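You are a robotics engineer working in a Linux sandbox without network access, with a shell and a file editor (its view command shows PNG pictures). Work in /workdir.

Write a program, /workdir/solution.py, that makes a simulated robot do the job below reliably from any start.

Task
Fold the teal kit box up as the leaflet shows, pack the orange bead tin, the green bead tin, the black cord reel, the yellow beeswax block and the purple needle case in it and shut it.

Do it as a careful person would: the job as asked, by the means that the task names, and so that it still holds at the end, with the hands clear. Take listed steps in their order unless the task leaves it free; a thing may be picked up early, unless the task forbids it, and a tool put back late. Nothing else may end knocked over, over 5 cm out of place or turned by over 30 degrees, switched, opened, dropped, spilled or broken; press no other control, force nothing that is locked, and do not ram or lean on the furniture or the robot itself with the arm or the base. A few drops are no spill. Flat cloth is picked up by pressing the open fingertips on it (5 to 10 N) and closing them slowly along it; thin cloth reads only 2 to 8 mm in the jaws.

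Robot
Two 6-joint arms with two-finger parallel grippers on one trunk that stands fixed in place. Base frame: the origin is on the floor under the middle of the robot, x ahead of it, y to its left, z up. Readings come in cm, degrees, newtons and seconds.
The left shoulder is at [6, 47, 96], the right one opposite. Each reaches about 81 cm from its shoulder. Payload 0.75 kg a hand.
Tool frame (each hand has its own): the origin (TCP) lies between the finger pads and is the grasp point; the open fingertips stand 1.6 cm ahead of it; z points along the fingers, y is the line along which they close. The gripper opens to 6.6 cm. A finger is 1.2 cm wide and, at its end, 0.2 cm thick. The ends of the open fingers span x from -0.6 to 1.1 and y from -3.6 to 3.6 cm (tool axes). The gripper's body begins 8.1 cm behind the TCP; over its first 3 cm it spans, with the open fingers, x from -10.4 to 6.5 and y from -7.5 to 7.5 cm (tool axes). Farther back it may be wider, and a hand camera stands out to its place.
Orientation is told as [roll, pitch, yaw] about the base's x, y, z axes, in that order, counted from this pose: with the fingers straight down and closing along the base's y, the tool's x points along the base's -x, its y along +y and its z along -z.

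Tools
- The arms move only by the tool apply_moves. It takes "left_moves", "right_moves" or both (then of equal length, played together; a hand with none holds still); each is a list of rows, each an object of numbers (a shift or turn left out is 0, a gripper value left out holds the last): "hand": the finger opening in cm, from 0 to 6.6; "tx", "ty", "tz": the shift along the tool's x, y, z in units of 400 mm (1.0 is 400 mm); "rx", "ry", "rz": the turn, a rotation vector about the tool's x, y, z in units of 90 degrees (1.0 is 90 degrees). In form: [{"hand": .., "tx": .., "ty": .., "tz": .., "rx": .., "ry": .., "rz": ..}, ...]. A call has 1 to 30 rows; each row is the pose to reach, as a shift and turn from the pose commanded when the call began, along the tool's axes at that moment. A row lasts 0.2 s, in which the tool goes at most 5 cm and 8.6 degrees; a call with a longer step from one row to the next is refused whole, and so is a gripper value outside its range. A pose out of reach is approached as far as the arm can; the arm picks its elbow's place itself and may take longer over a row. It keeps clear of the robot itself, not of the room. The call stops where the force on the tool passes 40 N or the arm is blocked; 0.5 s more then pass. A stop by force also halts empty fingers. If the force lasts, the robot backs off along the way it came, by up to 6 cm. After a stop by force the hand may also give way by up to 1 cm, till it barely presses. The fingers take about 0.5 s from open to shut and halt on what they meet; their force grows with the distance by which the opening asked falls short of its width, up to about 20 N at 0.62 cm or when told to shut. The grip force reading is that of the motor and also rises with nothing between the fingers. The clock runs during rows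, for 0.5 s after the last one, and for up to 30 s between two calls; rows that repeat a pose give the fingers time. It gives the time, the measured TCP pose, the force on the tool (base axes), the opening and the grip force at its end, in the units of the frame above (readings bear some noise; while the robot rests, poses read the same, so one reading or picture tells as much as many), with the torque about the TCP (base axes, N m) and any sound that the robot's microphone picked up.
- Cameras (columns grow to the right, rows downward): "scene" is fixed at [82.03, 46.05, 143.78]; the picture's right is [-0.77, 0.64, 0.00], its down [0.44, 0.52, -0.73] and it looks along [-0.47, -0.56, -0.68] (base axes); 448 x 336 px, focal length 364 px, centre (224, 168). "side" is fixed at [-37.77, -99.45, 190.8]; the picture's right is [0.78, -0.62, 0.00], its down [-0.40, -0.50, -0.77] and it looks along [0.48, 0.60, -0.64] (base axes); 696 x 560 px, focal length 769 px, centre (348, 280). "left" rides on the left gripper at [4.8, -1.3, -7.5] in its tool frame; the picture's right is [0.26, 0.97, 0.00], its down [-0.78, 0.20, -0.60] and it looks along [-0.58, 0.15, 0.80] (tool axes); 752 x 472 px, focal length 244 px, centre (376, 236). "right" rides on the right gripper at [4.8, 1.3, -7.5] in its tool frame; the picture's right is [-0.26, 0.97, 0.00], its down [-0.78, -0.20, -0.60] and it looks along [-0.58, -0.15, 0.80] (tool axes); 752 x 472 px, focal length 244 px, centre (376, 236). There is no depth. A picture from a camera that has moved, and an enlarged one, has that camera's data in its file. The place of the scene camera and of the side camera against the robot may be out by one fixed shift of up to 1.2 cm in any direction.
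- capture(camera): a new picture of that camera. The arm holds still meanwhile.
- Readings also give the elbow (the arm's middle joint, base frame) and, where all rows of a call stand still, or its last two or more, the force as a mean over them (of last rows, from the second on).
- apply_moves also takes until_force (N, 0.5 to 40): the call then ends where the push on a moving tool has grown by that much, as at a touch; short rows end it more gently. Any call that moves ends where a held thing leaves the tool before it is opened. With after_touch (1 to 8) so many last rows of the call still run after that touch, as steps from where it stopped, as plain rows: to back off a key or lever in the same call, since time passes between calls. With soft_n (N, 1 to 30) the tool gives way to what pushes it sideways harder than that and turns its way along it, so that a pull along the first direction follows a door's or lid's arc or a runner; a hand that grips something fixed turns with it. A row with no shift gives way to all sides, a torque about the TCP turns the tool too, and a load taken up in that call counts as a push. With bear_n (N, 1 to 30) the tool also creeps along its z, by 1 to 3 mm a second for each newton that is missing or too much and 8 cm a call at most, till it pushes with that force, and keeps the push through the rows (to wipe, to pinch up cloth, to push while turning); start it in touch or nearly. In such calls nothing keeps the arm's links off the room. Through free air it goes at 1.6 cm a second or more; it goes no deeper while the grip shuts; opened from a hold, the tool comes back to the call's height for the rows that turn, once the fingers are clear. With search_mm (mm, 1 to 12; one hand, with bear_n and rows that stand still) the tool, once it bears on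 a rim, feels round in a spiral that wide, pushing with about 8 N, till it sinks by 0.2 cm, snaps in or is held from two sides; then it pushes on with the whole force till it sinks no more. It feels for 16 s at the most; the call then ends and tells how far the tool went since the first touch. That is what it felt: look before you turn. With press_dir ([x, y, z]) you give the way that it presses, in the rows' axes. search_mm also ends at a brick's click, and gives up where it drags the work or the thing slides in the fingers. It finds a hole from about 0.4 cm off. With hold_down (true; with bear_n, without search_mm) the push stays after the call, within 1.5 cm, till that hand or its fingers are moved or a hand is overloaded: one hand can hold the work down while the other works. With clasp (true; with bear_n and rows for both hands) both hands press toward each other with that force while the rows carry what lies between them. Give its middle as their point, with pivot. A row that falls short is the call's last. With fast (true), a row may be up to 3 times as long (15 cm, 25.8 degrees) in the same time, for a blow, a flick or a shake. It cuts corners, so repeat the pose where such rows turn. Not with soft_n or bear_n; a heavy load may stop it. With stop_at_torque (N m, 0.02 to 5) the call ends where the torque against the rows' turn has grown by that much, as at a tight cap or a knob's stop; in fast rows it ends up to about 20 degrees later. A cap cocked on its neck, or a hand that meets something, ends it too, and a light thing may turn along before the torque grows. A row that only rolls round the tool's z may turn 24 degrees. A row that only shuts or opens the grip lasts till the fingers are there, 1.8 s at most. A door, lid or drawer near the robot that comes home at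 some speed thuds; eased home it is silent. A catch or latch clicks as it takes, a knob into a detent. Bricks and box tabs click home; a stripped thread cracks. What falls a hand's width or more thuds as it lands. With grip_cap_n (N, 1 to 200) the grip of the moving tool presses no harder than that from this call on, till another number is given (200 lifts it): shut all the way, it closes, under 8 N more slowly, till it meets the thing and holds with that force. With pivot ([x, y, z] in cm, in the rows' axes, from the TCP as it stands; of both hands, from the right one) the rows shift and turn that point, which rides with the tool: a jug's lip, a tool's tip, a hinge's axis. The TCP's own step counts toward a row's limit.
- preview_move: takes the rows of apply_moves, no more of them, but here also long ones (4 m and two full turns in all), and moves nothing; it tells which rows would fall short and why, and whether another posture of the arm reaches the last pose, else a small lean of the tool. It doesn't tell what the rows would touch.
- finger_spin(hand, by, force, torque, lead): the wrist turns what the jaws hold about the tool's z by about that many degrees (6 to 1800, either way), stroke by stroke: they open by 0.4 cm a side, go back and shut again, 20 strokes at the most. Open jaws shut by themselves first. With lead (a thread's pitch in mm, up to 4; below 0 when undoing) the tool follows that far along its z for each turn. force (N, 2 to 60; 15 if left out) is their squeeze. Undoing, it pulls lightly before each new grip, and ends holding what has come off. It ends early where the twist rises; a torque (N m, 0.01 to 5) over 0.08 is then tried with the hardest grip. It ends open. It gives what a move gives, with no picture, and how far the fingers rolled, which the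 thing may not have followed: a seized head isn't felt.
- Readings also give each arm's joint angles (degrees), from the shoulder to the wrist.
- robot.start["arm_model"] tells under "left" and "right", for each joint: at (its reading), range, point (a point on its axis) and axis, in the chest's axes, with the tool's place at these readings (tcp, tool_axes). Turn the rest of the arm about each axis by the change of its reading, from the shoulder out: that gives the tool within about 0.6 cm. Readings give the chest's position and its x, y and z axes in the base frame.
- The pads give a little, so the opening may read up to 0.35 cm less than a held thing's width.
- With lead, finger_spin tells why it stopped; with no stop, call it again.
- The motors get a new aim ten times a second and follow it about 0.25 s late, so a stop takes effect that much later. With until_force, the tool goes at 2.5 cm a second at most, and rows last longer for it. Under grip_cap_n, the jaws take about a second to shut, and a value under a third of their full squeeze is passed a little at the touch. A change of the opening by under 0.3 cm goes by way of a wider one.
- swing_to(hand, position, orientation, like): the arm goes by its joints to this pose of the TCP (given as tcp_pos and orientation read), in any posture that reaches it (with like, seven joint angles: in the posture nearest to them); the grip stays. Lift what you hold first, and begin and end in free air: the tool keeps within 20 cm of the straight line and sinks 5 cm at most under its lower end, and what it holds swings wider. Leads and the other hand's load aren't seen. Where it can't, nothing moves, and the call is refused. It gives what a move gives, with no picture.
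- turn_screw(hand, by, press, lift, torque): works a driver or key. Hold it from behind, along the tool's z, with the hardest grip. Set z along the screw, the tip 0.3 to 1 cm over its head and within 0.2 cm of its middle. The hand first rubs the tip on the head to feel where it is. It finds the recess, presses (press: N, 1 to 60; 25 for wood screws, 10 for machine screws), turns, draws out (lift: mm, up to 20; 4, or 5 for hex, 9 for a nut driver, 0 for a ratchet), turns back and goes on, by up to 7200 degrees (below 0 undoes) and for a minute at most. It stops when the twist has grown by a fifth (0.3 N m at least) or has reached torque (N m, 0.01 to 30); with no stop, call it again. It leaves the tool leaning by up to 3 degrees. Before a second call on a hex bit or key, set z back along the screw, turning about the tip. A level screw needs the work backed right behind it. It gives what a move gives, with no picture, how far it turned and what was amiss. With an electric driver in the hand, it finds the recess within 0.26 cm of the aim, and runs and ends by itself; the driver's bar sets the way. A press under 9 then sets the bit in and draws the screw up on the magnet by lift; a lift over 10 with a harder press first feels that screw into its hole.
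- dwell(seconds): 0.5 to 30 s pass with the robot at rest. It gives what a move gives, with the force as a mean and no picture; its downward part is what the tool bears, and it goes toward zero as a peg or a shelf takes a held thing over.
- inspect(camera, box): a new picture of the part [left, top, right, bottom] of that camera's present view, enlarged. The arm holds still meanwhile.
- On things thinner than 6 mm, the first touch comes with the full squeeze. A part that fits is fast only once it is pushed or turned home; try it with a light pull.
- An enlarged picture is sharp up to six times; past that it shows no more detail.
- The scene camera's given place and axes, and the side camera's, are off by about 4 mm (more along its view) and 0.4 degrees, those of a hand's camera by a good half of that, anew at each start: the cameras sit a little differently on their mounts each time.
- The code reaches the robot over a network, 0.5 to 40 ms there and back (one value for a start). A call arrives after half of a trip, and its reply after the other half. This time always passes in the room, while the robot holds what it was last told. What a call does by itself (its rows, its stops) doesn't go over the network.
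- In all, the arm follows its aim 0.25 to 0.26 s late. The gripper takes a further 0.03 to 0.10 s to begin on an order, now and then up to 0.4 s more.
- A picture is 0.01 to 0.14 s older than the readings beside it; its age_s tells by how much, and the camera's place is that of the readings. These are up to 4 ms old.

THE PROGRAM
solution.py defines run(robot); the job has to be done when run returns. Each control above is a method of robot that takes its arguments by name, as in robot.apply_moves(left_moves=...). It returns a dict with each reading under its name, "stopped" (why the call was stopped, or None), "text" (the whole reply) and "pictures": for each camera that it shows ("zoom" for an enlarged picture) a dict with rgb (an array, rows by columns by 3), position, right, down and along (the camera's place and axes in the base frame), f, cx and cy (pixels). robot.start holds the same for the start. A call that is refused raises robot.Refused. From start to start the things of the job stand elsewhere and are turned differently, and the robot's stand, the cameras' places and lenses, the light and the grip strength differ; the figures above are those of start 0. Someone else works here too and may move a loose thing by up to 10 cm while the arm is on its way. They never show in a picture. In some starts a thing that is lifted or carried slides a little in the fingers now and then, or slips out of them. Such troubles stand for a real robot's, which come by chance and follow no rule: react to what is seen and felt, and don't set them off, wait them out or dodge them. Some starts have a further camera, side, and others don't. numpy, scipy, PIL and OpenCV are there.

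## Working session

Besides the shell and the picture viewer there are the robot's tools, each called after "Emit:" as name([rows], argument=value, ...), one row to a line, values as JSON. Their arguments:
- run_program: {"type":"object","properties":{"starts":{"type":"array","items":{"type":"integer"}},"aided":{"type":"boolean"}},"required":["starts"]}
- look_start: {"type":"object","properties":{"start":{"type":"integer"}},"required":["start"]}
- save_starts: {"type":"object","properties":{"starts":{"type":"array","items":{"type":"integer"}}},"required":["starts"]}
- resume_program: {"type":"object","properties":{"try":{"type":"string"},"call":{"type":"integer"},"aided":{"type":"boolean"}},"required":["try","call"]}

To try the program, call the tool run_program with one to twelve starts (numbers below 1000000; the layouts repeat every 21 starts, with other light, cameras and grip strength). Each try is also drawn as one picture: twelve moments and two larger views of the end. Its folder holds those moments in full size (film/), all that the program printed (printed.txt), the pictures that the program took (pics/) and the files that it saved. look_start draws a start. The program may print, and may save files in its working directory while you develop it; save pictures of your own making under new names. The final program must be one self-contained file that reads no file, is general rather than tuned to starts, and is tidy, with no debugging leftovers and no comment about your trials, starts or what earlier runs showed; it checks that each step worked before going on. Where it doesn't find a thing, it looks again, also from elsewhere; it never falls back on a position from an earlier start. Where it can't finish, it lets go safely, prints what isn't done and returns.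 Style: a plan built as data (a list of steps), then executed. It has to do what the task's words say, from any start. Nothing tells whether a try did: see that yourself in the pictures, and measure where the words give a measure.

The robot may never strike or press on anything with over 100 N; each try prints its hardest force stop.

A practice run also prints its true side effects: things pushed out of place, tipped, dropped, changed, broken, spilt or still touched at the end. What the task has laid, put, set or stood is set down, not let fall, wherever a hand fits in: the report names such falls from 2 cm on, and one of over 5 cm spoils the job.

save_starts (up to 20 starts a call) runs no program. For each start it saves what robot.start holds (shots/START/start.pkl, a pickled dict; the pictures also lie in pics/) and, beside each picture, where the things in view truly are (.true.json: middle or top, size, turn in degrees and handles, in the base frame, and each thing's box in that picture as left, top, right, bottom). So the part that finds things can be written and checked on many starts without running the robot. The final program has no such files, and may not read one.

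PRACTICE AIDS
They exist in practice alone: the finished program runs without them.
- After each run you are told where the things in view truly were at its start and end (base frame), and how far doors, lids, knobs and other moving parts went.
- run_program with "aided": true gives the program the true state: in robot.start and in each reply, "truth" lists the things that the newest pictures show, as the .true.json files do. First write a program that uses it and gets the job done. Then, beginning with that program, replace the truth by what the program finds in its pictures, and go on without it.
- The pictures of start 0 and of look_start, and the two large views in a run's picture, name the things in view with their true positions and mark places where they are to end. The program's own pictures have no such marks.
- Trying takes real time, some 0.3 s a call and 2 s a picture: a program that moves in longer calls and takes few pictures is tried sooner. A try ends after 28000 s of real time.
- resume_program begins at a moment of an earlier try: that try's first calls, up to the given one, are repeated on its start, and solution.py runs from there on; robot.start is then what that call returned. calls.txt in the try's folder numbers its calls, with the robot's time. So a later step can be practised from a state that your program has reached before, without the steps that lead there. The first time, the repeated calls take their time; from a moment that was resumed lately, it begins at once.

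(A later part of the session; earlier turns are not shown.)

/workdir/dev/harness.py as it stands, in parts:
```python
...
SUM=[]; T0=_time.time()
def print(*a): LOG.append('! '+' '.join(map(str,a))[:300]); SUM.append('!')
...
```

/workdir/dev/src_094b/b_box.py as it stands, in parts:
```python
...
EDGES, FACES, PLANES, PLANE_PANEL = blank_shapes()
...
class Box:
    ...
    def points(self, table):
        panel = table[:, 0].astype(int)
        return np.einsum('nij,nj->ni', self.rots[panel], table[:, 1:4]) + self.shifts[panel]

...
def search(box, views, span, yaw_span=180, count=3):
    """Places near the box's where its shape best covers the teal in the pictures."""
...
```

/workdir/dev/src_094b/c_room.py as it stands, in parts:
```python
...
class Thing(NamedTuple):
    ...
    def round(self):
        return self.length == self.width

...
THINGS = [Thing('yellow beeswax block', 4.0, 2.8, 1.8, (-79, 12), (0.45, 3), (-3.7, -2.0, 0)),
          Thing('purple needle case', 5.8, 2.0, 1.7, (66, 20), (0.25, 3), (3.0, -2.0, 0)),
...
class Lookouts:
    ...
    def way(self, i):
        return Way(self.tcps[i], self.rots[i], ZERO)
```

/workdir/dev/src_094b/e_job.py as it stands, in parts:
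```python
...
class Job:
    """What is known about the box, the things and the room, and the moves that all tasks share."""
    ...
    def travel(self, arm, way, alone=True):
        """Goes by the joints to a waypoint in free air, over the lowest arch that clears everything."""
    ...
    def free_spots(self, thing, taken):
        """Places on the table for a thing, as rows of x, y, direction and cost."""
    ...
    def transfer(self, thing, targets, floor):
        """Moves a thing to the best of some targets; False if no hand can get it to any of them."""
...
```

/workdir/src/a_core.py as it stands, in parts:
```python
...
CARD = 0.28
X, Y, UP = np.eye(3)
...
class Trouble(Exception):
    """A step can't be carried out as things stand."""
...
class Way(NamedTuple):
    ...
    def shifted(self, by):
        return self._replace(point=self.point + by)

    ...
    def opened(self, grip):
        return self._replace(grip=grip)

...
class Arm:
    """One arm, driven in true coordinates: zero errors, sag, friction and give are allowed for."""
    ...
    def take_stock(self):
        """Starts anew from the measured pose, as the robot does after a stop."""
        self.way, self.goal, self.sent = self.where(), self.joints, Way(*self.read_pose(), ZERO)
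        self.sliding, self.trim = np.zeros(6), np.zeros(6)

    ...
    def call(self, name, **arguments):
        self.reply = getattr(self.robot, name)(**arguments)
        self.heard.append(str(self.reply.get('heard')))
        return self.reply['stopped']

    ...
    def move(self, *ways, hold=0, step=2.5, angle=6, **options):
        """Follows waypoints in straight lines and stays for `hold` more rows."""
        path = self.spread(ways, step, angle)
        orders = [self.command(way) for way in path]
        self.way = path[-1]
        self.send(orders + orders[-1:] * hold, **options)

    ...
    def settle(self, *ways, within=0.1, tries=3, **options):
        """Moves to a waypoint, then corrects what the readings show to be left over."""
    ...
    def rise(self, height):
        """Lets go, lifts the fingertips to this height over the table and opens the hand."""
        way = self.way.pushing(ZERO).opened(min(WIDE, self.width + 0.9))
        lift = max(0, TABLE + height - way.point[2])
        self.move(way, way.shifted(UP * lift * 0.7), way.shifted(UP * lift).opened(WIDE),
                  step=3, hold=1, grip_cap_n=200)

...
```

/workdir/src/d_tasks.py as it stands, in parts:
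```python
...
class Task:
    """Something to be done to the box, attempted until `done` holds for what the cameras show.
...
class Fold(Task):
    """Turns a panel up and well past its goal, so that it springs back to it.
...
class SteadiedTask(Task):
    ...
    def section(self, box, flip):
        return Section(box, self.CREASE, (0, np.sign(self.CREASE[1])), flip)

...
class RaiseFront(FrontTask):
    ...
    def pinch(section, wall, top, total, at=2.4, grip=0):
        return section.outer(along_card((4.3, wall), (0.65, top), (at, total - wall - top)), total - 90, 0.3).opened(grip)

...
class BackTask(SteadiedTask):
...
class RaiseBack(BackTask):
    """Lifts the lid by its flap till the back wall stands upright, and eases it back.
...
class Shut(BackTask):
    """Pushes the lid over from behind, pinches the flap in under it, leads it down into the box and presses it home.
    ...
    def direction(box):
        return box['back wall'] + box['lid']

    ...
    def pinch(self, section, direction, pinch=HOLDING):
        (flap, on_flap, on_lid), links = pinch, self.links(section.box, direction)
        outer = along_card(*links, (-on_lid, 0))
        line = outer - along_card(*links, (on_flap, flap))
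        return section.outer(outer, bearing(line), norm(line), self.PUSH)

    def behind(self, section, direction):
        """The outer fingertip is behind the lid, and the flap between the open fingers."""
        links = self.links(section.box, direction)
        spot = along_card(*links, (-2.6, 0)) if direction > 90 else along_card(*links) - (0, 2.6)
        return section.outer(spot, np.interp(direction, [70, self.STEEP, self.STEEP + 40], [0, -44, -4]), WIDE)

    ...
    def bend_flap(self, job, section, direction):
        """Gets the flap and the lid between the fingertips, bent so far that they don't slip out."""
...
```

```bash
cd /workdir && cat > dev/leads.py <<'EOF'
import re,sys,glob
for d in sorted(sum([glob.glob('runs/%s_start*'%r) for r in sys.argv[1:]],[])):
    try: L=open(d+'/log.txt').read().split('\n')
    except: continue
    out=[];on=False;n=0
    for l in L:
        if l.startswith('# '):
            on=l.startswith('# lid')
            if on: n+=1; out.append('|')
        if on and n<=2:
            m=re.search(r'(bend|lead) .* w([\d.]+) g(\d+) .*FL(-?\d+) @[\d.]+,([-\d.]+)',l)
            if m: out.append((m[1][0],m[2],m[3],m[4],m[5]))
            if 'held thing' in l: out.append('S')
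    s=''
    for i,o in enumerate(out):
        if isinstance(o,str): s+=o+' '
        elif o[0]=='l' or not any(isinstance(p,tuple) and p[0]=='b' for p in out[i+1:i+3]): s+='%s%s/%s/%s '%o[:4]+('y%s '%o[4] if o[0]=='l' and 0 else '')
    if s: print(d[5:],s)
EOF
python3 dev/leads.py 091 092 094 095
```

```text
091_start0 | S b4.87/20/52 l4.69/20/59 l4.62/20/60 l4.55/20/62 l4.41/20/64 S 
091_start1 | S S b4.66/29/50 l4.69/29/48 S | S b2.36/2/-16 l2.51/0/-13 | | | 
091_start10 | S S b2.77/1/-3 l2.52/1/-5 l2.52/2/-8 l2.52/1/-10 l2.52/1/-10 | b2.52/0/-27 l2.52/0/-27 | | | 
091_start12 | b2.52/1/122 l2.52/4/125 l2.55/4/124 l2.55/3/124 l2.55/3/123 
091_start13 | S S S b2.52/1/-18 l2.52/1/-10 l2.52/1/-8 l2.48/2/-9 l2.45/1/-8 | b2.48/0/-23 l2.48/0/-23 | | | 
091_start14 | S b2.55/3/114 l2.50/2/113 l2.51/2/112 l2.51/2/104 S l2.46/0/91 | 
091_start3 | S S b2.55/1/-9 l2.55/1/-6 l2.55/2/-7 l2.55/2/-9 l2.53/1/-11 
091_start6 | S S b2.50/1/23 l2.50/1/39 l2.44/5/30 l2.55/3/67 S l2.57/9/84 | S S b4.29/33/58 l4.50/33/49 l3.98/33/32 S l2.50/1/-21 | | | 
091_start8 | S S S b2.34/2/-11 l2.55/2/-6 l2.55/2/-8 l2.52/1/-10 l2.52/1/-11 | b2.52/0/-26 l2.52/0/-26 | | | 
092_start17 | b4.41/21/97 S S S l3.35/20/119 S l2.61/9/94 | S b2.73/1/127 l2.22/3/140 l2.22/3/144 l2.18/3/150 l2.34/3/149 | | | | 
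092_start23 | b2.38/4/129 l2.48/3/134 l2.48/4/128 l2.48/2/127 l2.45/2/127 
092_start26 | b2.43/2/124 l2.45/3/129 l2.49/3/128 l2.49/4/127 l2.49/4/126 
092_start4 | b2.38/1/117 l2.41/2/129 l2.41/2/130 S l2.43/2/129 S S S S l2.43/3/118 
092_start9 | b2.73/2/120 l2.25/4/132 l2.79/2/126 l2.19/4/135 l2.76/2/120 | | 
094_start0 | S b2.52/3/118 l2.48/3/117 l2.52/3/116 l2.52/3/112 l2.48/3/105 
094_start1 | b2.42/2/125 l2.46/2/131 l2.48/3/131 l2.47/4/131 l2.47/2/131 
094_start15 | b2.72/1/118 l2.41/2/113 l2.48/4/110 S l2.41/0/73 | b2.31/3/122 l2.41/1/114 S S l2.41/2/98 | | | 
094_start16 | b2.45/1/120 l2.47/2/129 l2.50/2/129 l2.52/3/128 l2.50/4/128 
094_start17 | b2.46/4/113 S l2.46/1/72 | b2.46/1/105 l2.46/2/99 S l2.38/0/67 | | | | 
094_start2 | b2.46/2/119 l2.50/4/126 l2.48/3/126 l2.50/3/124 l2.50/4/122 
094_start5 | b2.26/4/130 l2.34/4/136 l2.42/4/134 S l2.50/2/130 l2.54/3/129 | 
094_start6 | b2.16/4/132 l2.39/5/131 l2.13/4/134 l2.44/3/130 l2.44/3/129 
094_start7 | b2.43/1/120 l2.46/2/128 l2.50/3/127 l2.50/3/127 l2.50/3/126 
095_start11 | b2.48/2/118 l2.48/2/130 l2.50/3/129 l2.50/2/129 l2.52/3/128 
095_start15 | b2.45/2/124 l2.41/2/131 l2.45/3/131 l2.45/2/130 l2.45/3/130 
095_start17 | b2.69/1/119 S l2.26/4/133 l2.77/2/125 S l2.46/2/129 S l2.50/3/123 
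095_start24 | b2.41/2/121 S l2.44/2/119 l2.46/3/118 l2.46/3/118 l2.46/2/118 
095_start29 | b2.73/1/121 l2.21/4/140 l2.73/3/131 S l2.73/2/140 l1.92/16/158 | b2.24/2/140 l2.27/2/135 l2.19/3/129 l2.16/3/131 l2.27/2/132 | | | | 
095_start34 | b2.42/2/118 S l2.44/2/115 l2.46/2/113 l2.45/2/110 l2.44/2/106 
095_start35 | S b2.76/2/113 l2.48/2/120 l2.73/1/119 l2.17/2/100 l2.80/8/88 | b2.52/1/-25 l2.42/0/-13 | | | | 
095_start39 | b2.40/1/114 l2.44/2/120 l2.42/2/120 l2.46/2/117 l2.46/4/116 
```

```bash
cd /workdir && ls dev/ | tr '\n' ' '; grep -n "def bend_flap" -A32 dev/src_091/d_tasks.py; grep -n "def send" -A32 dev/src_091/a_core.py | grep -n "grip"; grep -n "def send" -A32 dev/src_092/a_core.py | grep -n "grip"; grep -n "def bend_flap" -A24 dev/src_092/d_tasks.py
```

```text
ckmap.py d_tasks_lever.bak d_tasks_pinch.bak e1.py e10.py e11.py e12.py e13.py e14.py e15.py e16.py e17.py e18.py e19.py e2.py e20.py e21.py e22.py e23.py e24.py e25.py e26.py e27.py e28.py e29.py e3.py e30.py e31.py e32.py e33.py e34.py e35.py e36.py e37.py e38.py e39.py e4.py e40.py e41.py e42.py e43.py e44.py e45.py e46.py e47.py e48.py e49.py e5.py e50.py e51.py e52.py e6.py e7.py e8.py e9.py ed.py extra.py feas.py feas2.py feasmap.py fit1.py fit2.py fit3.py fit4.py fit5.py fit6.py grid.py harness.py kin.py leads.py lib0.py lidlog.py maps.py mont.py mot0.py mot1.py off.py p2.py prim.py rect.py show.py smoke.py smoke2.py src_087 src_090 src_091 src_092 src_094 src_094b t1.py t11.py t16.py t2.py t23.py t3.py t4.py t5.py t7.py tv.py x1.py 517:    def bend_flap(self, job, section, direction):
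518-        """Gets the flap and the lid between the fingertips, bent so far that they don't slip out."""
519-        arm, first = job.left, (np.clip(section.box['flap'] - 4, 35, 85), *self.FIRST)
520-        ways = [self.pinch(section, direction, pinch) for pinch in densify([first, *self.BENDING], (4, 0.17, 0.2, 0.17))]
521-        narrowest = ways[-1].grip - 0.15
522-        grips = narrowest + np.round((np.minimum.accumulate([way.grip for way in ways]) - narrowest - 0.05) / 0.32) * 0.32
523-        for part in np.array_split(np.arange(len(ways)), 6):
524-            arm.settle(*[ways[i].opened(grips[i]) for i in part], within=0.25, tries=1)
525-            job.note('bend', section.tips(arm))
526-
527-    def lead(self, job, section, first, last):
528-        arm = job.left
529-        arm.settle(*[self.pinch(section, angle).opened(None) for angle in np.linspace(first, last, 7)], within=0.25, tries=1)
530-        job.note('lead', last, section.tips(arm))
531-        if arm.squeeze < 0.8 or norm(arm.where(arm.way.tip).point - arm.way.point) > 1:
532-            raise Trouble("the lid doesn't follow the fingers")
533-
534-    def work(self, job, section):
535-        arm, first = job.left, job.box['back wall'] + job.box['lid']
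536-        steep = max(self.STEEP, first + 12)
537-        start = self.behind(section, first).shifted(section.out * np.interp(first, [70, 95], [1.4, 0.6]))
538-        job.travel(arm, start.shifted(-10 * start.rot[:, 2]), alone=False)
539-        arm.move(start)
540-        arm.settle(*[self.behind(section, angle) for angle in np.linspace(first, steep, 16)], within=0.15, tries=2)
541-        job.note('over', section.tips(arm))
542-        self.bend_flap(job, section, steep)
543-        self.lead(job, section, steep, 126)
544-        self.lead(job, section, 126, 144)
545-        self.leave(job, 18)
546-        self.lead(job, section, 144, 158)
547-        self.lead(job, section, 158, 168)
548-        for spots in self.HOME:
549-            arm.settle(section.astride(*spots, press=4), within=0.25, tries=1)
13:268-                if order.grip is not None and abs(order.grip - self.grip) > 0.3 * (0 < order.grip < WIDE):
14:269-                    self.grip = rows[-1]['hand'] = float(np.clip(order.grip, 0, WIDE))
21:276-                self.grip, self.other.reply = np.inf, self.reply
13:268-                if order.grip is not None and abs(order.grip - self.grip) > 0.3 * (0 < order.grip < WIDE):
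14:269-                    self.grip = rows[-1]['hand'] = float(np.clip(order.grip, 0, WIDE))
21:276-                self.grip, self.other.reply = np.inf, self.reply
560:    def bend_flap(self, job, section, direction):
561-        """Gets the flap and the lid between the fingertips, bent so far that they don't slip out."""
562-        arm, first = job.left, (np.clip(section.box['flap'] - 4, 35, 66), *self.FIRST)
563-        spot, tilt = along_card(*self.links(section.box, direction), (-self.FIRST[1], 0)), direction - 147
564-        arm.settle(section.outer(spot, tilt, WIDE), within=0.2, tries=1)
565-        arm.move(section.outer(spot, tilt, 5.6), section.outer(spot, tilt, 4.8), hold=1)
566-        pinches = densify([first, *self.BENDING], (4, 0.17, 0.2))
567-        give = np.interp([pinch[0] for pinch in pinches], [first[0], 110], [0, 0.018 * section.box['lid']])
568-        ways = [self.pinch(section, direction, pinch).shifted(-UP * sink) for pinch, sink in zip(pinches, give)]
569-        narrowest = ways[-1].grip - 0.15
570-        grips = narrowest + np.round((np.minimum.accumulate([way.grip for way in ways]) - narrowest - 0.05) / 0.32) * 0.32
571-        for part in np.array_split(np.arange(len(ways)), 6):
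572-            arm.settle(*[ways[i].opened(grips[i]) for i in part], within=0.25, tries=1)
573-            job.note('bend', section.tips(arm))
574-
575-    def lead(self, job, section, first, last):
576-        arm = job.left
577-        arm.settle(*[self.pinch(section, angle).opened(None) for angle in np.linspace(first, last, 7)], within=0.25, tries=1)
578-        job.note('lead', last, section.tips(arm))
579-        if arm.squeeze < 0.8 or norm(arm.where(arm.way.tip).point - arm.way.point) > 1:
580-            raise Trouble("the lid doesn't follow the fingers")
581-
582-    @staticmethod
583-    def press_home(job, section, stages):
584-        arm = job.left
```

```bash
cd /workdir && cat mk.py; cp dev/extra.py dev/extra_std.py; cat > dev/extra.py <<'EOF'
def _carry(job,arm,thing,pick,put,floor):
    arm.settle(pick.shifted(UP*2.6),within=0.15); arm.move(pick,step=1,hold=1)
    arm.move(pick.opened(0),hold=3,grip_cap_n=12); w0,g0=arm.width,arm.squeeze
    arm.move(pick.opened(w0+1.2),hold=3,grip_cap_n=200)
    def sample(label,n,hand=None,rows=1,wiggle=0):
        out=[]
        for i in range(n):
            row={} if hand is None else {'hand':hand}
            mv=[dict(row,tz=wiggle*(k+1)/rows*(-1)**(i+1)/40) for k in range(rows)]
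            st=arm.call('apply_moves',**{arm.side+'_moves':mv}); out.append('%.2f/%.0f%s'%(arm.width,arm.squeeze,'S' if st else ''))
        SUM.append('\n'+label+' '+' '.join(out))
    SUM.append('w0 %.2f g%.0f'%(w0,g0))
    for d in (0.25,0.1,-0.05):
        c=round(w0+d,2)
        sample('open',1,c+0.4,3); sample('set %.2f'%c,1,c,2); sample(' none',7); sample(' none-move',4,None,4,0.6); sample(' same',4,c)
    arm.take_stock(); arm.grip=np.inf; arm.rise(10)
    raise Trouble('probe end')
Job.carry=_carry
class Probe(Task):
    name='probe'; tries=1
    def done(s,job): return False
    def attempt(s,job,_):
        t=THINGS[0]; spots=job.free_spots(t,job.box.points(FACES)); job.transfer(t,spots,0)
def make_plan(): return [('probe',[Probe()])]
EOF
./mk.py 13 2800; grep -n "THINGS = " -A8 src/c_room.py
```

```text
#!/usr/bin/env python3
"""mk.py final | mk.py STOP [LIMIT] [try:ck ...]"""
import sys,glob,base64,py_compile,os,time,re
os.chdir('/workdir'); s=''.join(open(f).read() for f in sorted(glob.glob('src/*.py')))
if sys.argv[1]!='final':
    a=sys.argv[1:]; cks={}
    for item in a[2:]:
        t,n=item.split(':'); log=open(f'runs/{t}/log.txt').read()
        T=float(re.search(rf'^# .* call {n} t=(\d+)',log,re.M)[1])
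        calls=[l.split() for l in open(f'runs/{t}/calls.txt') if l[0].isdigit()]
        c=[int(c[0]) for c in calls if abs(float(c[1])-T)<1.2 and c[3] in('inspect','capture')]
        cks[T]=(c[-1],base64.b64encode(open(f'runs/{t}/ck_{n}.pkl','rb').read()).decode()); print(t,'call',c[-1])
    s+=f'\nSTOP={a[0]}\nLIMIT={a[1] if len(a)>1 else 3000}\nCKS={cks!r}\n'+open('dev/harness.py').read()
    if os.path.exists('dev/extra.py'): s+=open('dev/extra.py').read()
open('solution.py','w').write(s); py_compile.compile('solution.py',doraise=True); print(time.strftime('%H:%M'),len(s.splitlines()))
09:31 2306
33:THINGS = [Thing('yellow beeswax block', 4.0, 2.8, 1.8, (-79, 12), (0.45, 3), (-3.7, -2.0, 0)),
34-          Thing('purple needle case', 5.8, 2.0, 1.7, (66, 20), (0.25, 3), (3.0, -2.0, 0)),
35-          Thing('orange bead tin', 3.7, 3.7, 2.0, (-22, 20), (0.3, 3), (-4.5, 2.2, 90), (0.12, 3)),
36-          Thing('green bead tin', 3.7, 3.7, 2.0, (-153, 14), (0.3, 3), (4.5, 2.2, 90), (0.12, 3)),
37-          Thing('black cord reel', 3.0, 3.0, 2.2, (-50, 15), (0.13, 0.4), (0, 2.5, 0), (-3, -0.7))]
38-WHITE_TINT = -0.04 + 0.16j
39-
40-
41-def grid_points(corner, shape, cell, height):
```

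```bash
cd /workdir && sed -i 's/for d in (0.25,0.1,-0.05)/for d in (0.08,0.0,-0.1)/' dev/extra.py && ./mk.py 13 2800
```

```text
09:31 2306
```

Emit:
run_program(starts=[29,9,16])

```text
start 29: the program ran to its end; ended at 123 s after 115 calls; force stops 0; side effects: none; picture: runs/096_start29/film.png
truly, at the start (base frame, cm): teal kit box middle [44.7, 16.5, 74.1], turned -168.0 degrees; orange bead tin middle [41.9, -20.4, 75.0], turned -39.0 degrees; teal kit box inside top [44.7, 16.4, 74.3], turned -168.0 degrees; green bead tin middle [35.8, -13.6, 75.0], turned 60.0 degrees; black cord reel middle [48.5, -15.3, 75.1], turned 62.0 degrees; yellow beeswax block middle [28.3, -16.6, 74.9], turned 92.0 degrees; purple needle case middle [55.7, -14.9, 74.8], turned -139.0 degrees; teal kit box right back ear middle [36.0, 5.9, 74.1], turned to 0.0 degrees (shut 90.0, open 0.0); teal kit box right side middle [34.1, 14.2, 74.1], turned to 0.0 degrees (shut 90.0, open 0.0); teal kit box right lid wing middle [38.8, -2.1, 74.1], turned to 0.0 degrees (shut 90.0, open 0.0); teal kit box back wall middle [46.5, 8.2, 74.1], turned to -0.0 degrees (shut 90.0, open 0.0); teal kit box lid middle [48.3, 0.3, 74.1], turned to 0.0 degrees (shut 90.0, open 0.0); teal kit box right front ear middle [32.3, 22.8, 74.1], turned to -0.0 degrees (shut 90.0, open 0.0); teal kit box front wall middle [42.9, 24.9, 74.1], turned to -0.0 degrees (shut 90.0, open 0.0); teal kit box lid flap middle [49.9, -7.1, 74.1], turned to 0.0 degrees (shut 90.0, open 0.0); teal kit box wall top middle [42.3, 27.3, 74.1], turned to 0.0 degrees (shut 90.0, open 0.0)
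truly, at the end (base frame, cm): teal kit box middle [44.7, 16.5, 74.1], turned -168.0 degrees; orange bead tin middle [41.9, -20.4, 75.0], turned -39.0 degrees; teal kit box inside top [44.7, 16.4, 74.3], turned -168.0 degrees; green bead tin middle [35.8, -13.6, 75.0], turned 60.0 degrees; black cord reel middle [48.5, -15.3, 75.1], turned 62.0 degrees; yellow beeswax block middle [28.0, -16.6, 74.9], turned 89.0 degrees; purple needle case middle [55.7, -14.9, 74.8], turned -139.0 degrees; green cloth roller middle [47.6, 51.2, 77.0], turned -90.0 degrees; red warp roller middle [47.6, 44.0, 77.0], turned -90.0 degrees; teal kit box inner wall middle [41.8, 29.7, 74.1], turned to 0.0 degrees (shut 90.0, open 0.0); blue parts board middle [53.2, 47.5, 75.5], turned -90.0 degrees; teal kit box wall top middle [42.3, 27.3, 74.1], turned to 0.0 degrees (shut 90.0, open 0.0); teal kit box right front ear middle [32.3, 22.8, 74.1], turned to -0.0 degrees (shut 90.0, open 0.0); teal kit box lid flap middle [49.9, -7.1, 74.1], turned to 0.0 degrees (shut 90.0, open 0.0); teal kit box right lid wing middle [38.8, -2.1, 74.1], turned to 0.0 degrees (shut 90.0, open 0.0); teal kit box front wall middle [42.9, 24.9, 74.1], turned to -0.0 degrees (shut 90.0, open 0.0)
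truly, parts that move: teal kit box right back ear turns from 90 (shut) to 0 (open) degrees: 0 at the start, 0 to 0 on the way, 0 at the end; teal kit box right side turns from 90 (shut) to 0 (open) degrees: 0 at the start, 0 to 0 on the way, 0 at the end; teal kit box right lid wing turns from 90 (shut) to 0 (open) degrees: 0 at the start, 0 to 0 on the way, 0 at the end; teal kit box back wall turns from 90 (shut) to 0 (open) degrees: -0 at the start, -0 to -0 on the way, -0 at the end; teal kit box lid turns from 90 (shut) to 0 (open) degrees: 0 at the start, 0 to 0 on the way, 0 at the end; teal kit box right front ear turns from 90 (shut) to 0 (open) degrees: -0 at the start, -0 to -0 on the way, -0 at the end; teal kit box front wall turns from 90 (shut) to 0 (open) degrees: -0 at the start, -0 to -0 on the way, -0 at the end; teal kit box lid flap turns from 90 (shut) to 0 (open) degrees: 0 at the start, 0 to 0 on the way, 0 at the end
w0 2.73 g10 
open 3.24/0 
set 2.81 2.83/0 
 none 2.83/0 2.83/0 2.83/0 2.83/0 2.83/0 2.83/0 2.83/0 
 none-move 2.83/0 2.83/0 2.83/0 2.83/0 
 same 2.83/0 2.83/0 2.83/0 2.83/0 
open 3.13/0 
set 2.73 2.78/1S 
 none 2.78/4 2.78/3 2.78/3 2.78/3 2.78/2 2.78/3 2.78/4 
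 none-move 2.78/3 2.78/3 2.78/3 2.78/3 
 same 2.78/3 2.78/3 2.78/3 2.78/3 
open 3.00/0 
set 2.63 2.75/6 
 none 2.75/5 2.75/5 2.75/6 2.75/5 2.75/5 2.75/6 2.75/6 
 none-move 2.75/5 2.75/5 2.75/5 2.75/5 
 same 2.75/5 2.75/5 2.75/5 2.75/5 ! probe- TROUBLE the probe doesn't stay as it should | calls 115 t 123 real 108 cpu 5

start 9: the program ran to its end; ended at 135 s after 121 calls; force stops 0; side effects: none; picture: runs/096_start9/film.png
truly, at the start (base frame, cm): teal kit box middle [37.9, 7.4, 74.1], turned -82.0 degrees; orange bead tin middle [39.0, -19.6, 75.0], turned 92.0 degrees; teal kit box inside top [38.1, 7.4, 74.3], turned -82.0 degrees; green bead tin middle [28.4, -14.0, 75.0], turned 93.0 degrees; black cord reel middle [47.0, -20.6, 75.1], turned -157.0 degrees; yellow beeswax block middle [52.5, -11.2, 74.9], turned -32.0 degrees; purple needle case middle [38.1, -11.8, 74.8], turned -72.0 degrees; teal kit box front wall middle [29.4, 6.2, 74.1], turned to -0.0 degrees (shut 90.0, open 0.0); teal kit box wall top middle [27.0, 5.8, 74.1], turned to -0.0 degrees (shut 90.0, open 0.0); teal kit box right side middle [39.4, -3.4, 74.1], turned to 0.0 degrees (shut 90.0, open 0.0); teal kit box inner wall middle [24.5, 5.5, 74.1], turned to 0.0 degrees (shut 90.0, open 0.0); teal kit box right front ear middle [30.7, -4.5, 74.1], turned to -0.0 degrees (shut 90.0, open 0.0); teal kit box back wall middle [46.4, 8.5, 74.1], turned to -0.0 degrees (shut 90.0, open 0.0); teal kit box left side middle [36.4, 18.1, 74.1], turned to 0.0 degrees (shut 90.0, open 0.0); teal kit box left front ear middle [27.7, 16.8, 74.1], turned to -0.0 degrees (shut 90.0, open 0.0); teal kit box right back ear middle [47.8, -2.2, 74.1], turned to 0.0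 degrees (shut 90.0, open 0.0)
truly, at the end (base frame, cm): teal kit box middle [37.9, 7.4, 74.1], turned -82.0 degrees; orange bead tin middle [39.0, -19.6, 75.0], turned 92.0 degrees; teal kit box inside top [38.1, 7.4, 74.3], turned -82.0 degrees; green bead tin middle [28.4, -14.0, 75.0], turned 93.0 degrees; black cord reel middle [47.0, -20.6, 75.1], turned -157.0 degrees; yellow beeswax block middle [52.4, -11.4, 74.9], turned -32.0 degrees; purple needle case middle [38.1, -11.8, 74.8], turned -72.0 degrees; teal kit box right back ear middle [47.8, -2.2, 74.1], turned to 0.0 degrees (shut 90.0, open 0.0); teal kit box right lid wing middle [56.0, 0.0, 74.1], turned to 0.0 degrees (shut 90.0, open 0.0); teal kit box right side middle [39.4, -3.4, 74.1], turned to 0.0 degrees (shut 90.0, open 0.0); teal kit box back wall middle [46.4, 8.5, 74.1], turned to -0.0 degrees (shut 90.0, open 0.0); teal kit box lid middle [54.4, 9.6, 74.1], turned to -0.0 degrees (shut 90.0, open 0.0); teal kit box right front ear middle [30.7, -4.5, 74.1], turned to -0.0 degrees (shut 90.0, open 0.0); teal kit box lid flap middle [61.9, 10.7, 74.1], turned to 0.0 degrees (shut 90.0, open 0.0); teal kit box front wall middle [29.4, 6.2, 74.1], turned to -0.0 degrees (shut 90.0, open 0.0); box leaflet middle [78.4, 8.2, 87.3], turned -88.0 degrees
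truly, parts that move: teal kit box front wall turns from 90 (shut) to 0 (open) degrees: -0 at the start, -0 to -0 on the way, -0 at the end; teal kit box wall top turns from 90 (shut) to 0 (open) degrees: -0 at the start, -0 to -0 on the way, -0 at the end; teal kit box right side turns from 90 (shut) to 0 (open) degrees: 0 at the start, 0 to 0 on the way, 0 at the end; teal kit box inner wall turns from 90 (shut) to 0 (open) degrees: 0 at the start, 0 to 0 on the way, 0 at the end; teal kit box right front ear turns from 90 (shut) to 0 (open) degrees: -0 at the start, -0 to -0 on the way, -0 at the end; teal kit box back wall turns from 90 (shut) to 0 (open) degrees: -0 at the start, -0 to -0 on the way, -0 at the end; teal kit box left side turns from 90 (shut) to 0 (open) degrees: 0 at the start, 0 to 0 on the way, 0 at the end; teal kit box left front ear turns from 90 (shut) to 0 (open) degrees: -0 at the start, -0 to -0 on the way, -0 at the end
w0 2.73 g10 
open 3.24/0 
set 2.81 2.85/0 
 none 2.85/0 2.85/0 2.85/0 2.85/0 2.85/0 2.85/0 2.85/0 
 none-move 2.85/0 2.85/0 2.85/0 2.85/0 
 same 2.85/0 2.85/0 2.85/0 2.85/0 
open 3.15/0 
set 2.73 2.79/1S 
 none 2.76/8 2.79/1S 2.76/9 3.99/0S 2.79/3 2.79/3 2.79/3 
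 none-move 2.79/3 2.79/3 2.79/3 2.79/3 
 same 2.79/4 2.79/3 2.79/3 2.79/3 
open 3.09/0 
set 2.63 2.76/6 
 none 2.76/6 2.76/6 2.76/6 2.76/6 2.76/6 2.76/6 2.76/6 
 none-move 2.76/6 2.76/5 2.76/6 2.76/6 
 same 2.76/6 2.76/6 2.76/6 2.76/6 ! probe- TROUBLE the probe doesn't stay as it should | calls 121 t 135 real 117 cpu 5

start 16: the program ran to its end; ended at 122 s after 116 calls; force stops 0; side effects: none; picture: runs/096_start16/film.png
truly, at the start (base frame, cm): teal kit box middle [34.0, 27.2, 74.1], turned -93.0 degrees; orange bead tin middle [36.5, -2.0, 75.0], turned 97.0 degrees; teal kit box inside top [34.2, 27.2, 74.3], turned -93.0 degrees; green bead tin middle [49.9, -5.3, 75.0], turned 43.0 degrees; black cord reel middle [29.8, -6.5, 75.1], turned 24.0 degrees; yellow beeswax block middle [34.2, 9.1, 74.9], turned -46.0 degrees; purple needle case middle [42.8, -1.5, 74.8], turned -100.0 degrees; teal kit box right side middle [33.6, 16.4, 74.1], turned to 0.0 degrees (shut 90.0, open 0.0); teal kit box right back ear middle [42.1, 16.0, 74.1], turned to 0.0 degrees (shut 90.0, open 0.0); teal kit box back wall middle [42.6, 26.8, 74.1], turned to -0.0 degrees (shut 90.0, open 0.0); teal kit box right front ear middle [24.8, 16.8, 74.1], turned to -0.0 degrees (shut 90.0, open 0.0); teal kit box front wall middle [25.5, 27.6, 74.1], turned to -0.0 degrees (shut 90.0, open 0.0); teal kit box right lid wing middle [50.5, 16.7, 74.1], turned to 0.0 degrees (shut 90.0, open 0.0); teal kit box lid middle [50.6, 26.5, 74.1], turned to -0.0 degrees (shut 90.0, open 0.0); teal kit box wall top middle [23.0, 27.7, 74.1], turned to -0.0 degrees (shut 90.0, open 0.0); teal kit box inner wall middle [20.5, 27.8, 74.1], turned to -0.0 degrees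 (shut 90.0, open 0.0)
truly, at the end (base frame, cm): teal kit box middle [34.0, 27.2, 74.1], turned -93.0 degrees; orange bead tin middle [36.5, -2.0, 75.0], turned 97.0 degrees; teal kit box inside top [34.2, 27.2, 74.3], turned -93.0 degrees; green bead tin middle [49.9, -5.3, 75.0], turned 43.0 degrees; black cord reel middle [29.8, -6.5, 75.1], turned 24.0 degrees; yellow beeswax block middle [34.3, 9.4, 74.9], turned -45.0 degrees; purple needle case middle [42.8, -1.5, 74.8], turned -100.0 degrees; teal kit box right side middle [33.6, 16.4, 74.1], turned to 0.0 degrees (shut 90.0, open 0.0); teal kit box right front ear middle [24.8, 16.8, 74.1], turned to -0.0 degrees (shut 90.0, open 0.0); teal kit box right back ear middle [42.1, 16.0, 74.1], turned to 0.0 degrees (shut 90.0, open 0.0); teal kit box front wall middle [25.5, 27.6, 74.1], turned to -0.0 degrees (shut 90.0, open 0.0); teal kit box wall top middle [23.0, 27.7, 74.1], turned to -0.0 degrees (shut 90.0, open 0.0); teal kit box inner wall middle [20.5, 27.8, 74.1], turned to -0.0 degrees (shut 90.0, open 0.0); teal kit box back wall middle [42.6, 26.8, 74.1], turned to -0.0 degrees (shut 90.0, open 0.0); teal kit box right lid wing middle [50.5, 16.7, 74.1], turned to 0.0 degrees (shut 90.0, open 0.0); teal kit box lid middle [50.6, 26.5, 74.1], turned to -0.0 degrees (shut 90.0, open 0.0)
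truly, parts that move: teal kit box right side turns from 90 (shut) to 0 (open) degrees: 0 at the start, 0 to 0 on the way, 0 at the end; teal kit box right back ear turns from 90 (shut) to 0 (open) degrees: 0 at the start, 0 to 0 on the way, 0 at the end; teal kit box back wall turns from 90 (shut) to 0 (open) degrees: -0 at the start, -0 to -0 on the way, -0 at the end; teal kit box right front ear turns from 90 (shut) to 0 (open) degrees: -0 at the start, -0 to -0 on the way, -0 at the end; teal kit box front wall turns from 90 (shut) to 0 (open) degrees: -0 at the start, -0 to -0 on the way, -0 at the end; teal kit box right lid wing turns from 90 (shut) to 0 (open) degrees: 0 at the start, 0 to 0 on the way, 0 at the end; teal kit box lid turns from 90 (shut) to 0 (open) degrees: -0 at the start, -0 to -0 on the way, -0 at the end; teal kit box wall top turns from 90 (shut) to 0 (open) degrees: -0 at the start, -0 to -0 on the way, -0 at the end
w0 2.74 g10 
open 3.24/0 
set 2.82 2.83/0 
 none 2.83/0 2.83/0 2.83/0 2.83/0 2.83/0 2.83/0 2.83/0 
 none-move 2.86/0 2.83/0 2.83/0 2.83/0 
 same 2.83/0 2.83/0 2.83/0 2.86/0 
open 3.14/0 
set 2.74 2.81/1S 
 none 2.78/2 2.78/2 2.78/2 2.78/2 2.78/2 2.78/2 2.78/1 
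 none-move 2.78/2 2.78/1 2.78/2 2.78/2 
 same 2.78/2 2.78/2 2.78/2 2.78/2 
open 3.10/0 
set 2.64 2.76/6 
 none 2.76/6 2.76/6 2.76/6 2.76/6 2.76/6 2.76/6 2.76/5 
 none-move 2.76/6 2.76/6 2.76/6 2.76/6 
 same 2.76/5 2.76/6 2.76/6 2.76/6 ! probe- TROUBLE the probe doesn't stay as it should | calls 116 t 122 real 106 cpu 5
```

```bash
cd /workdir && cat > dev/extra.py <<'EOF'
BackTask.HOLD_AT=(5.6,-5.95,CARD); BackTask.SLANT=46; RaiseBack.KEEP_FREE=Task.KEEP_FREE
RaiseBack.review=lambda s,job: setattr(s,'least',s.least-15)
_call=Arm.call
def _call2(arm,name,**k):
    if getattr(arm,'force_hand',None) is not None and name=='apply_moves':
        for r in k[arm.side+'_moves']: r['hand']=arm.force_hand
    st=_call(arm,name,**k)
    if getattr(arm,'rec',None) is not None: arm.rec.append('%.2f/%.0f/%.0f%s'%(arm.width,arm.squeeze,arm.robot.T['flap']['now'],'S' if st else ''))
    return st
Arm.call=_call2
class Probe(Shut):
    tries=1
    def done(s,job): return False
    def left_course(s,section): return Shut.left_course(s,section)[:-2]
    def work(s,job,section):
        arm,first=job.left,s.direction(job.box); steep=max(s.STEEP,first+8)
        start=s.behind(section,first).shifted(section.out*np.interp(first,[70,95],[1.4,0.6]))
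        job.travel(arm,start.shifted(-10*start.rot[:,2]),alone=False); arm.move(start)
        arm.settle(*[s.behind(section,a) for a in np.linspace(first,steep,16)],within=0.15,tries=2)
        def rec(label): arm.rec=[]; OUT.append((label,arm.rec))
        OUT=[]
        try:
            rec('bend'); s.bend_flap(job,section,steep); g=arm.grip
            def go(a,b,**o): arm.move(*[s.pinch(section,x).opened(None) for x in np.linspace(a,b,5)],**o)
            def cyc(**o):
                for i in range(2): go(112,128,**o); go(128,112,**o)
                for i in range(4): arm.move(arm.way,**o)
            def redo(step=0.4,**o):
                arm.move(arm.way.opened(g+0.4),hold=3,grip_cap_n=200); arm.move(arm.way.opened(g),hold=2,**o); arm.way=arm.way.opened(None)
            rec('A'); go(steep,112); cyc()
            rec('B same'); arm.force_hand=g; cyc(); arm.force_hand=None
            rec('A redo'); redo(); cyc()
            rec('C cap6'); cyc(grip_cap_n=6)
            rec('C redo'); redo(grip_cap_n=6); cyc()
            rec('A redo'); redo(); cyc()
            rec('E 0 cap1'); arm.move(arm.way.opened(0),grip_cap_n=1); arm.way=arm.way.opened(None); cyc()
            rec('E 0 cap2'); cyc(grip_cap_n=2)
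            rec('E 0 cap3'); cyc(grip_cap_n=3)
        finally:
            arm.rec=None
            SUM.append('g=%.2f'%g+''.join('\n'+a+': '+' '.join(b) for a,b in OUT)+'\n')
        raise Trouble('probe end')
def make_plan(): return [('flap',[Fold('flap',(0,22.55),(0,1),3.6,132,60)]),('bw',[RaiseBack()]),('probe',[Probe()])]
EOF
./mk.py 13 900
```

```text
09:35 2325
```

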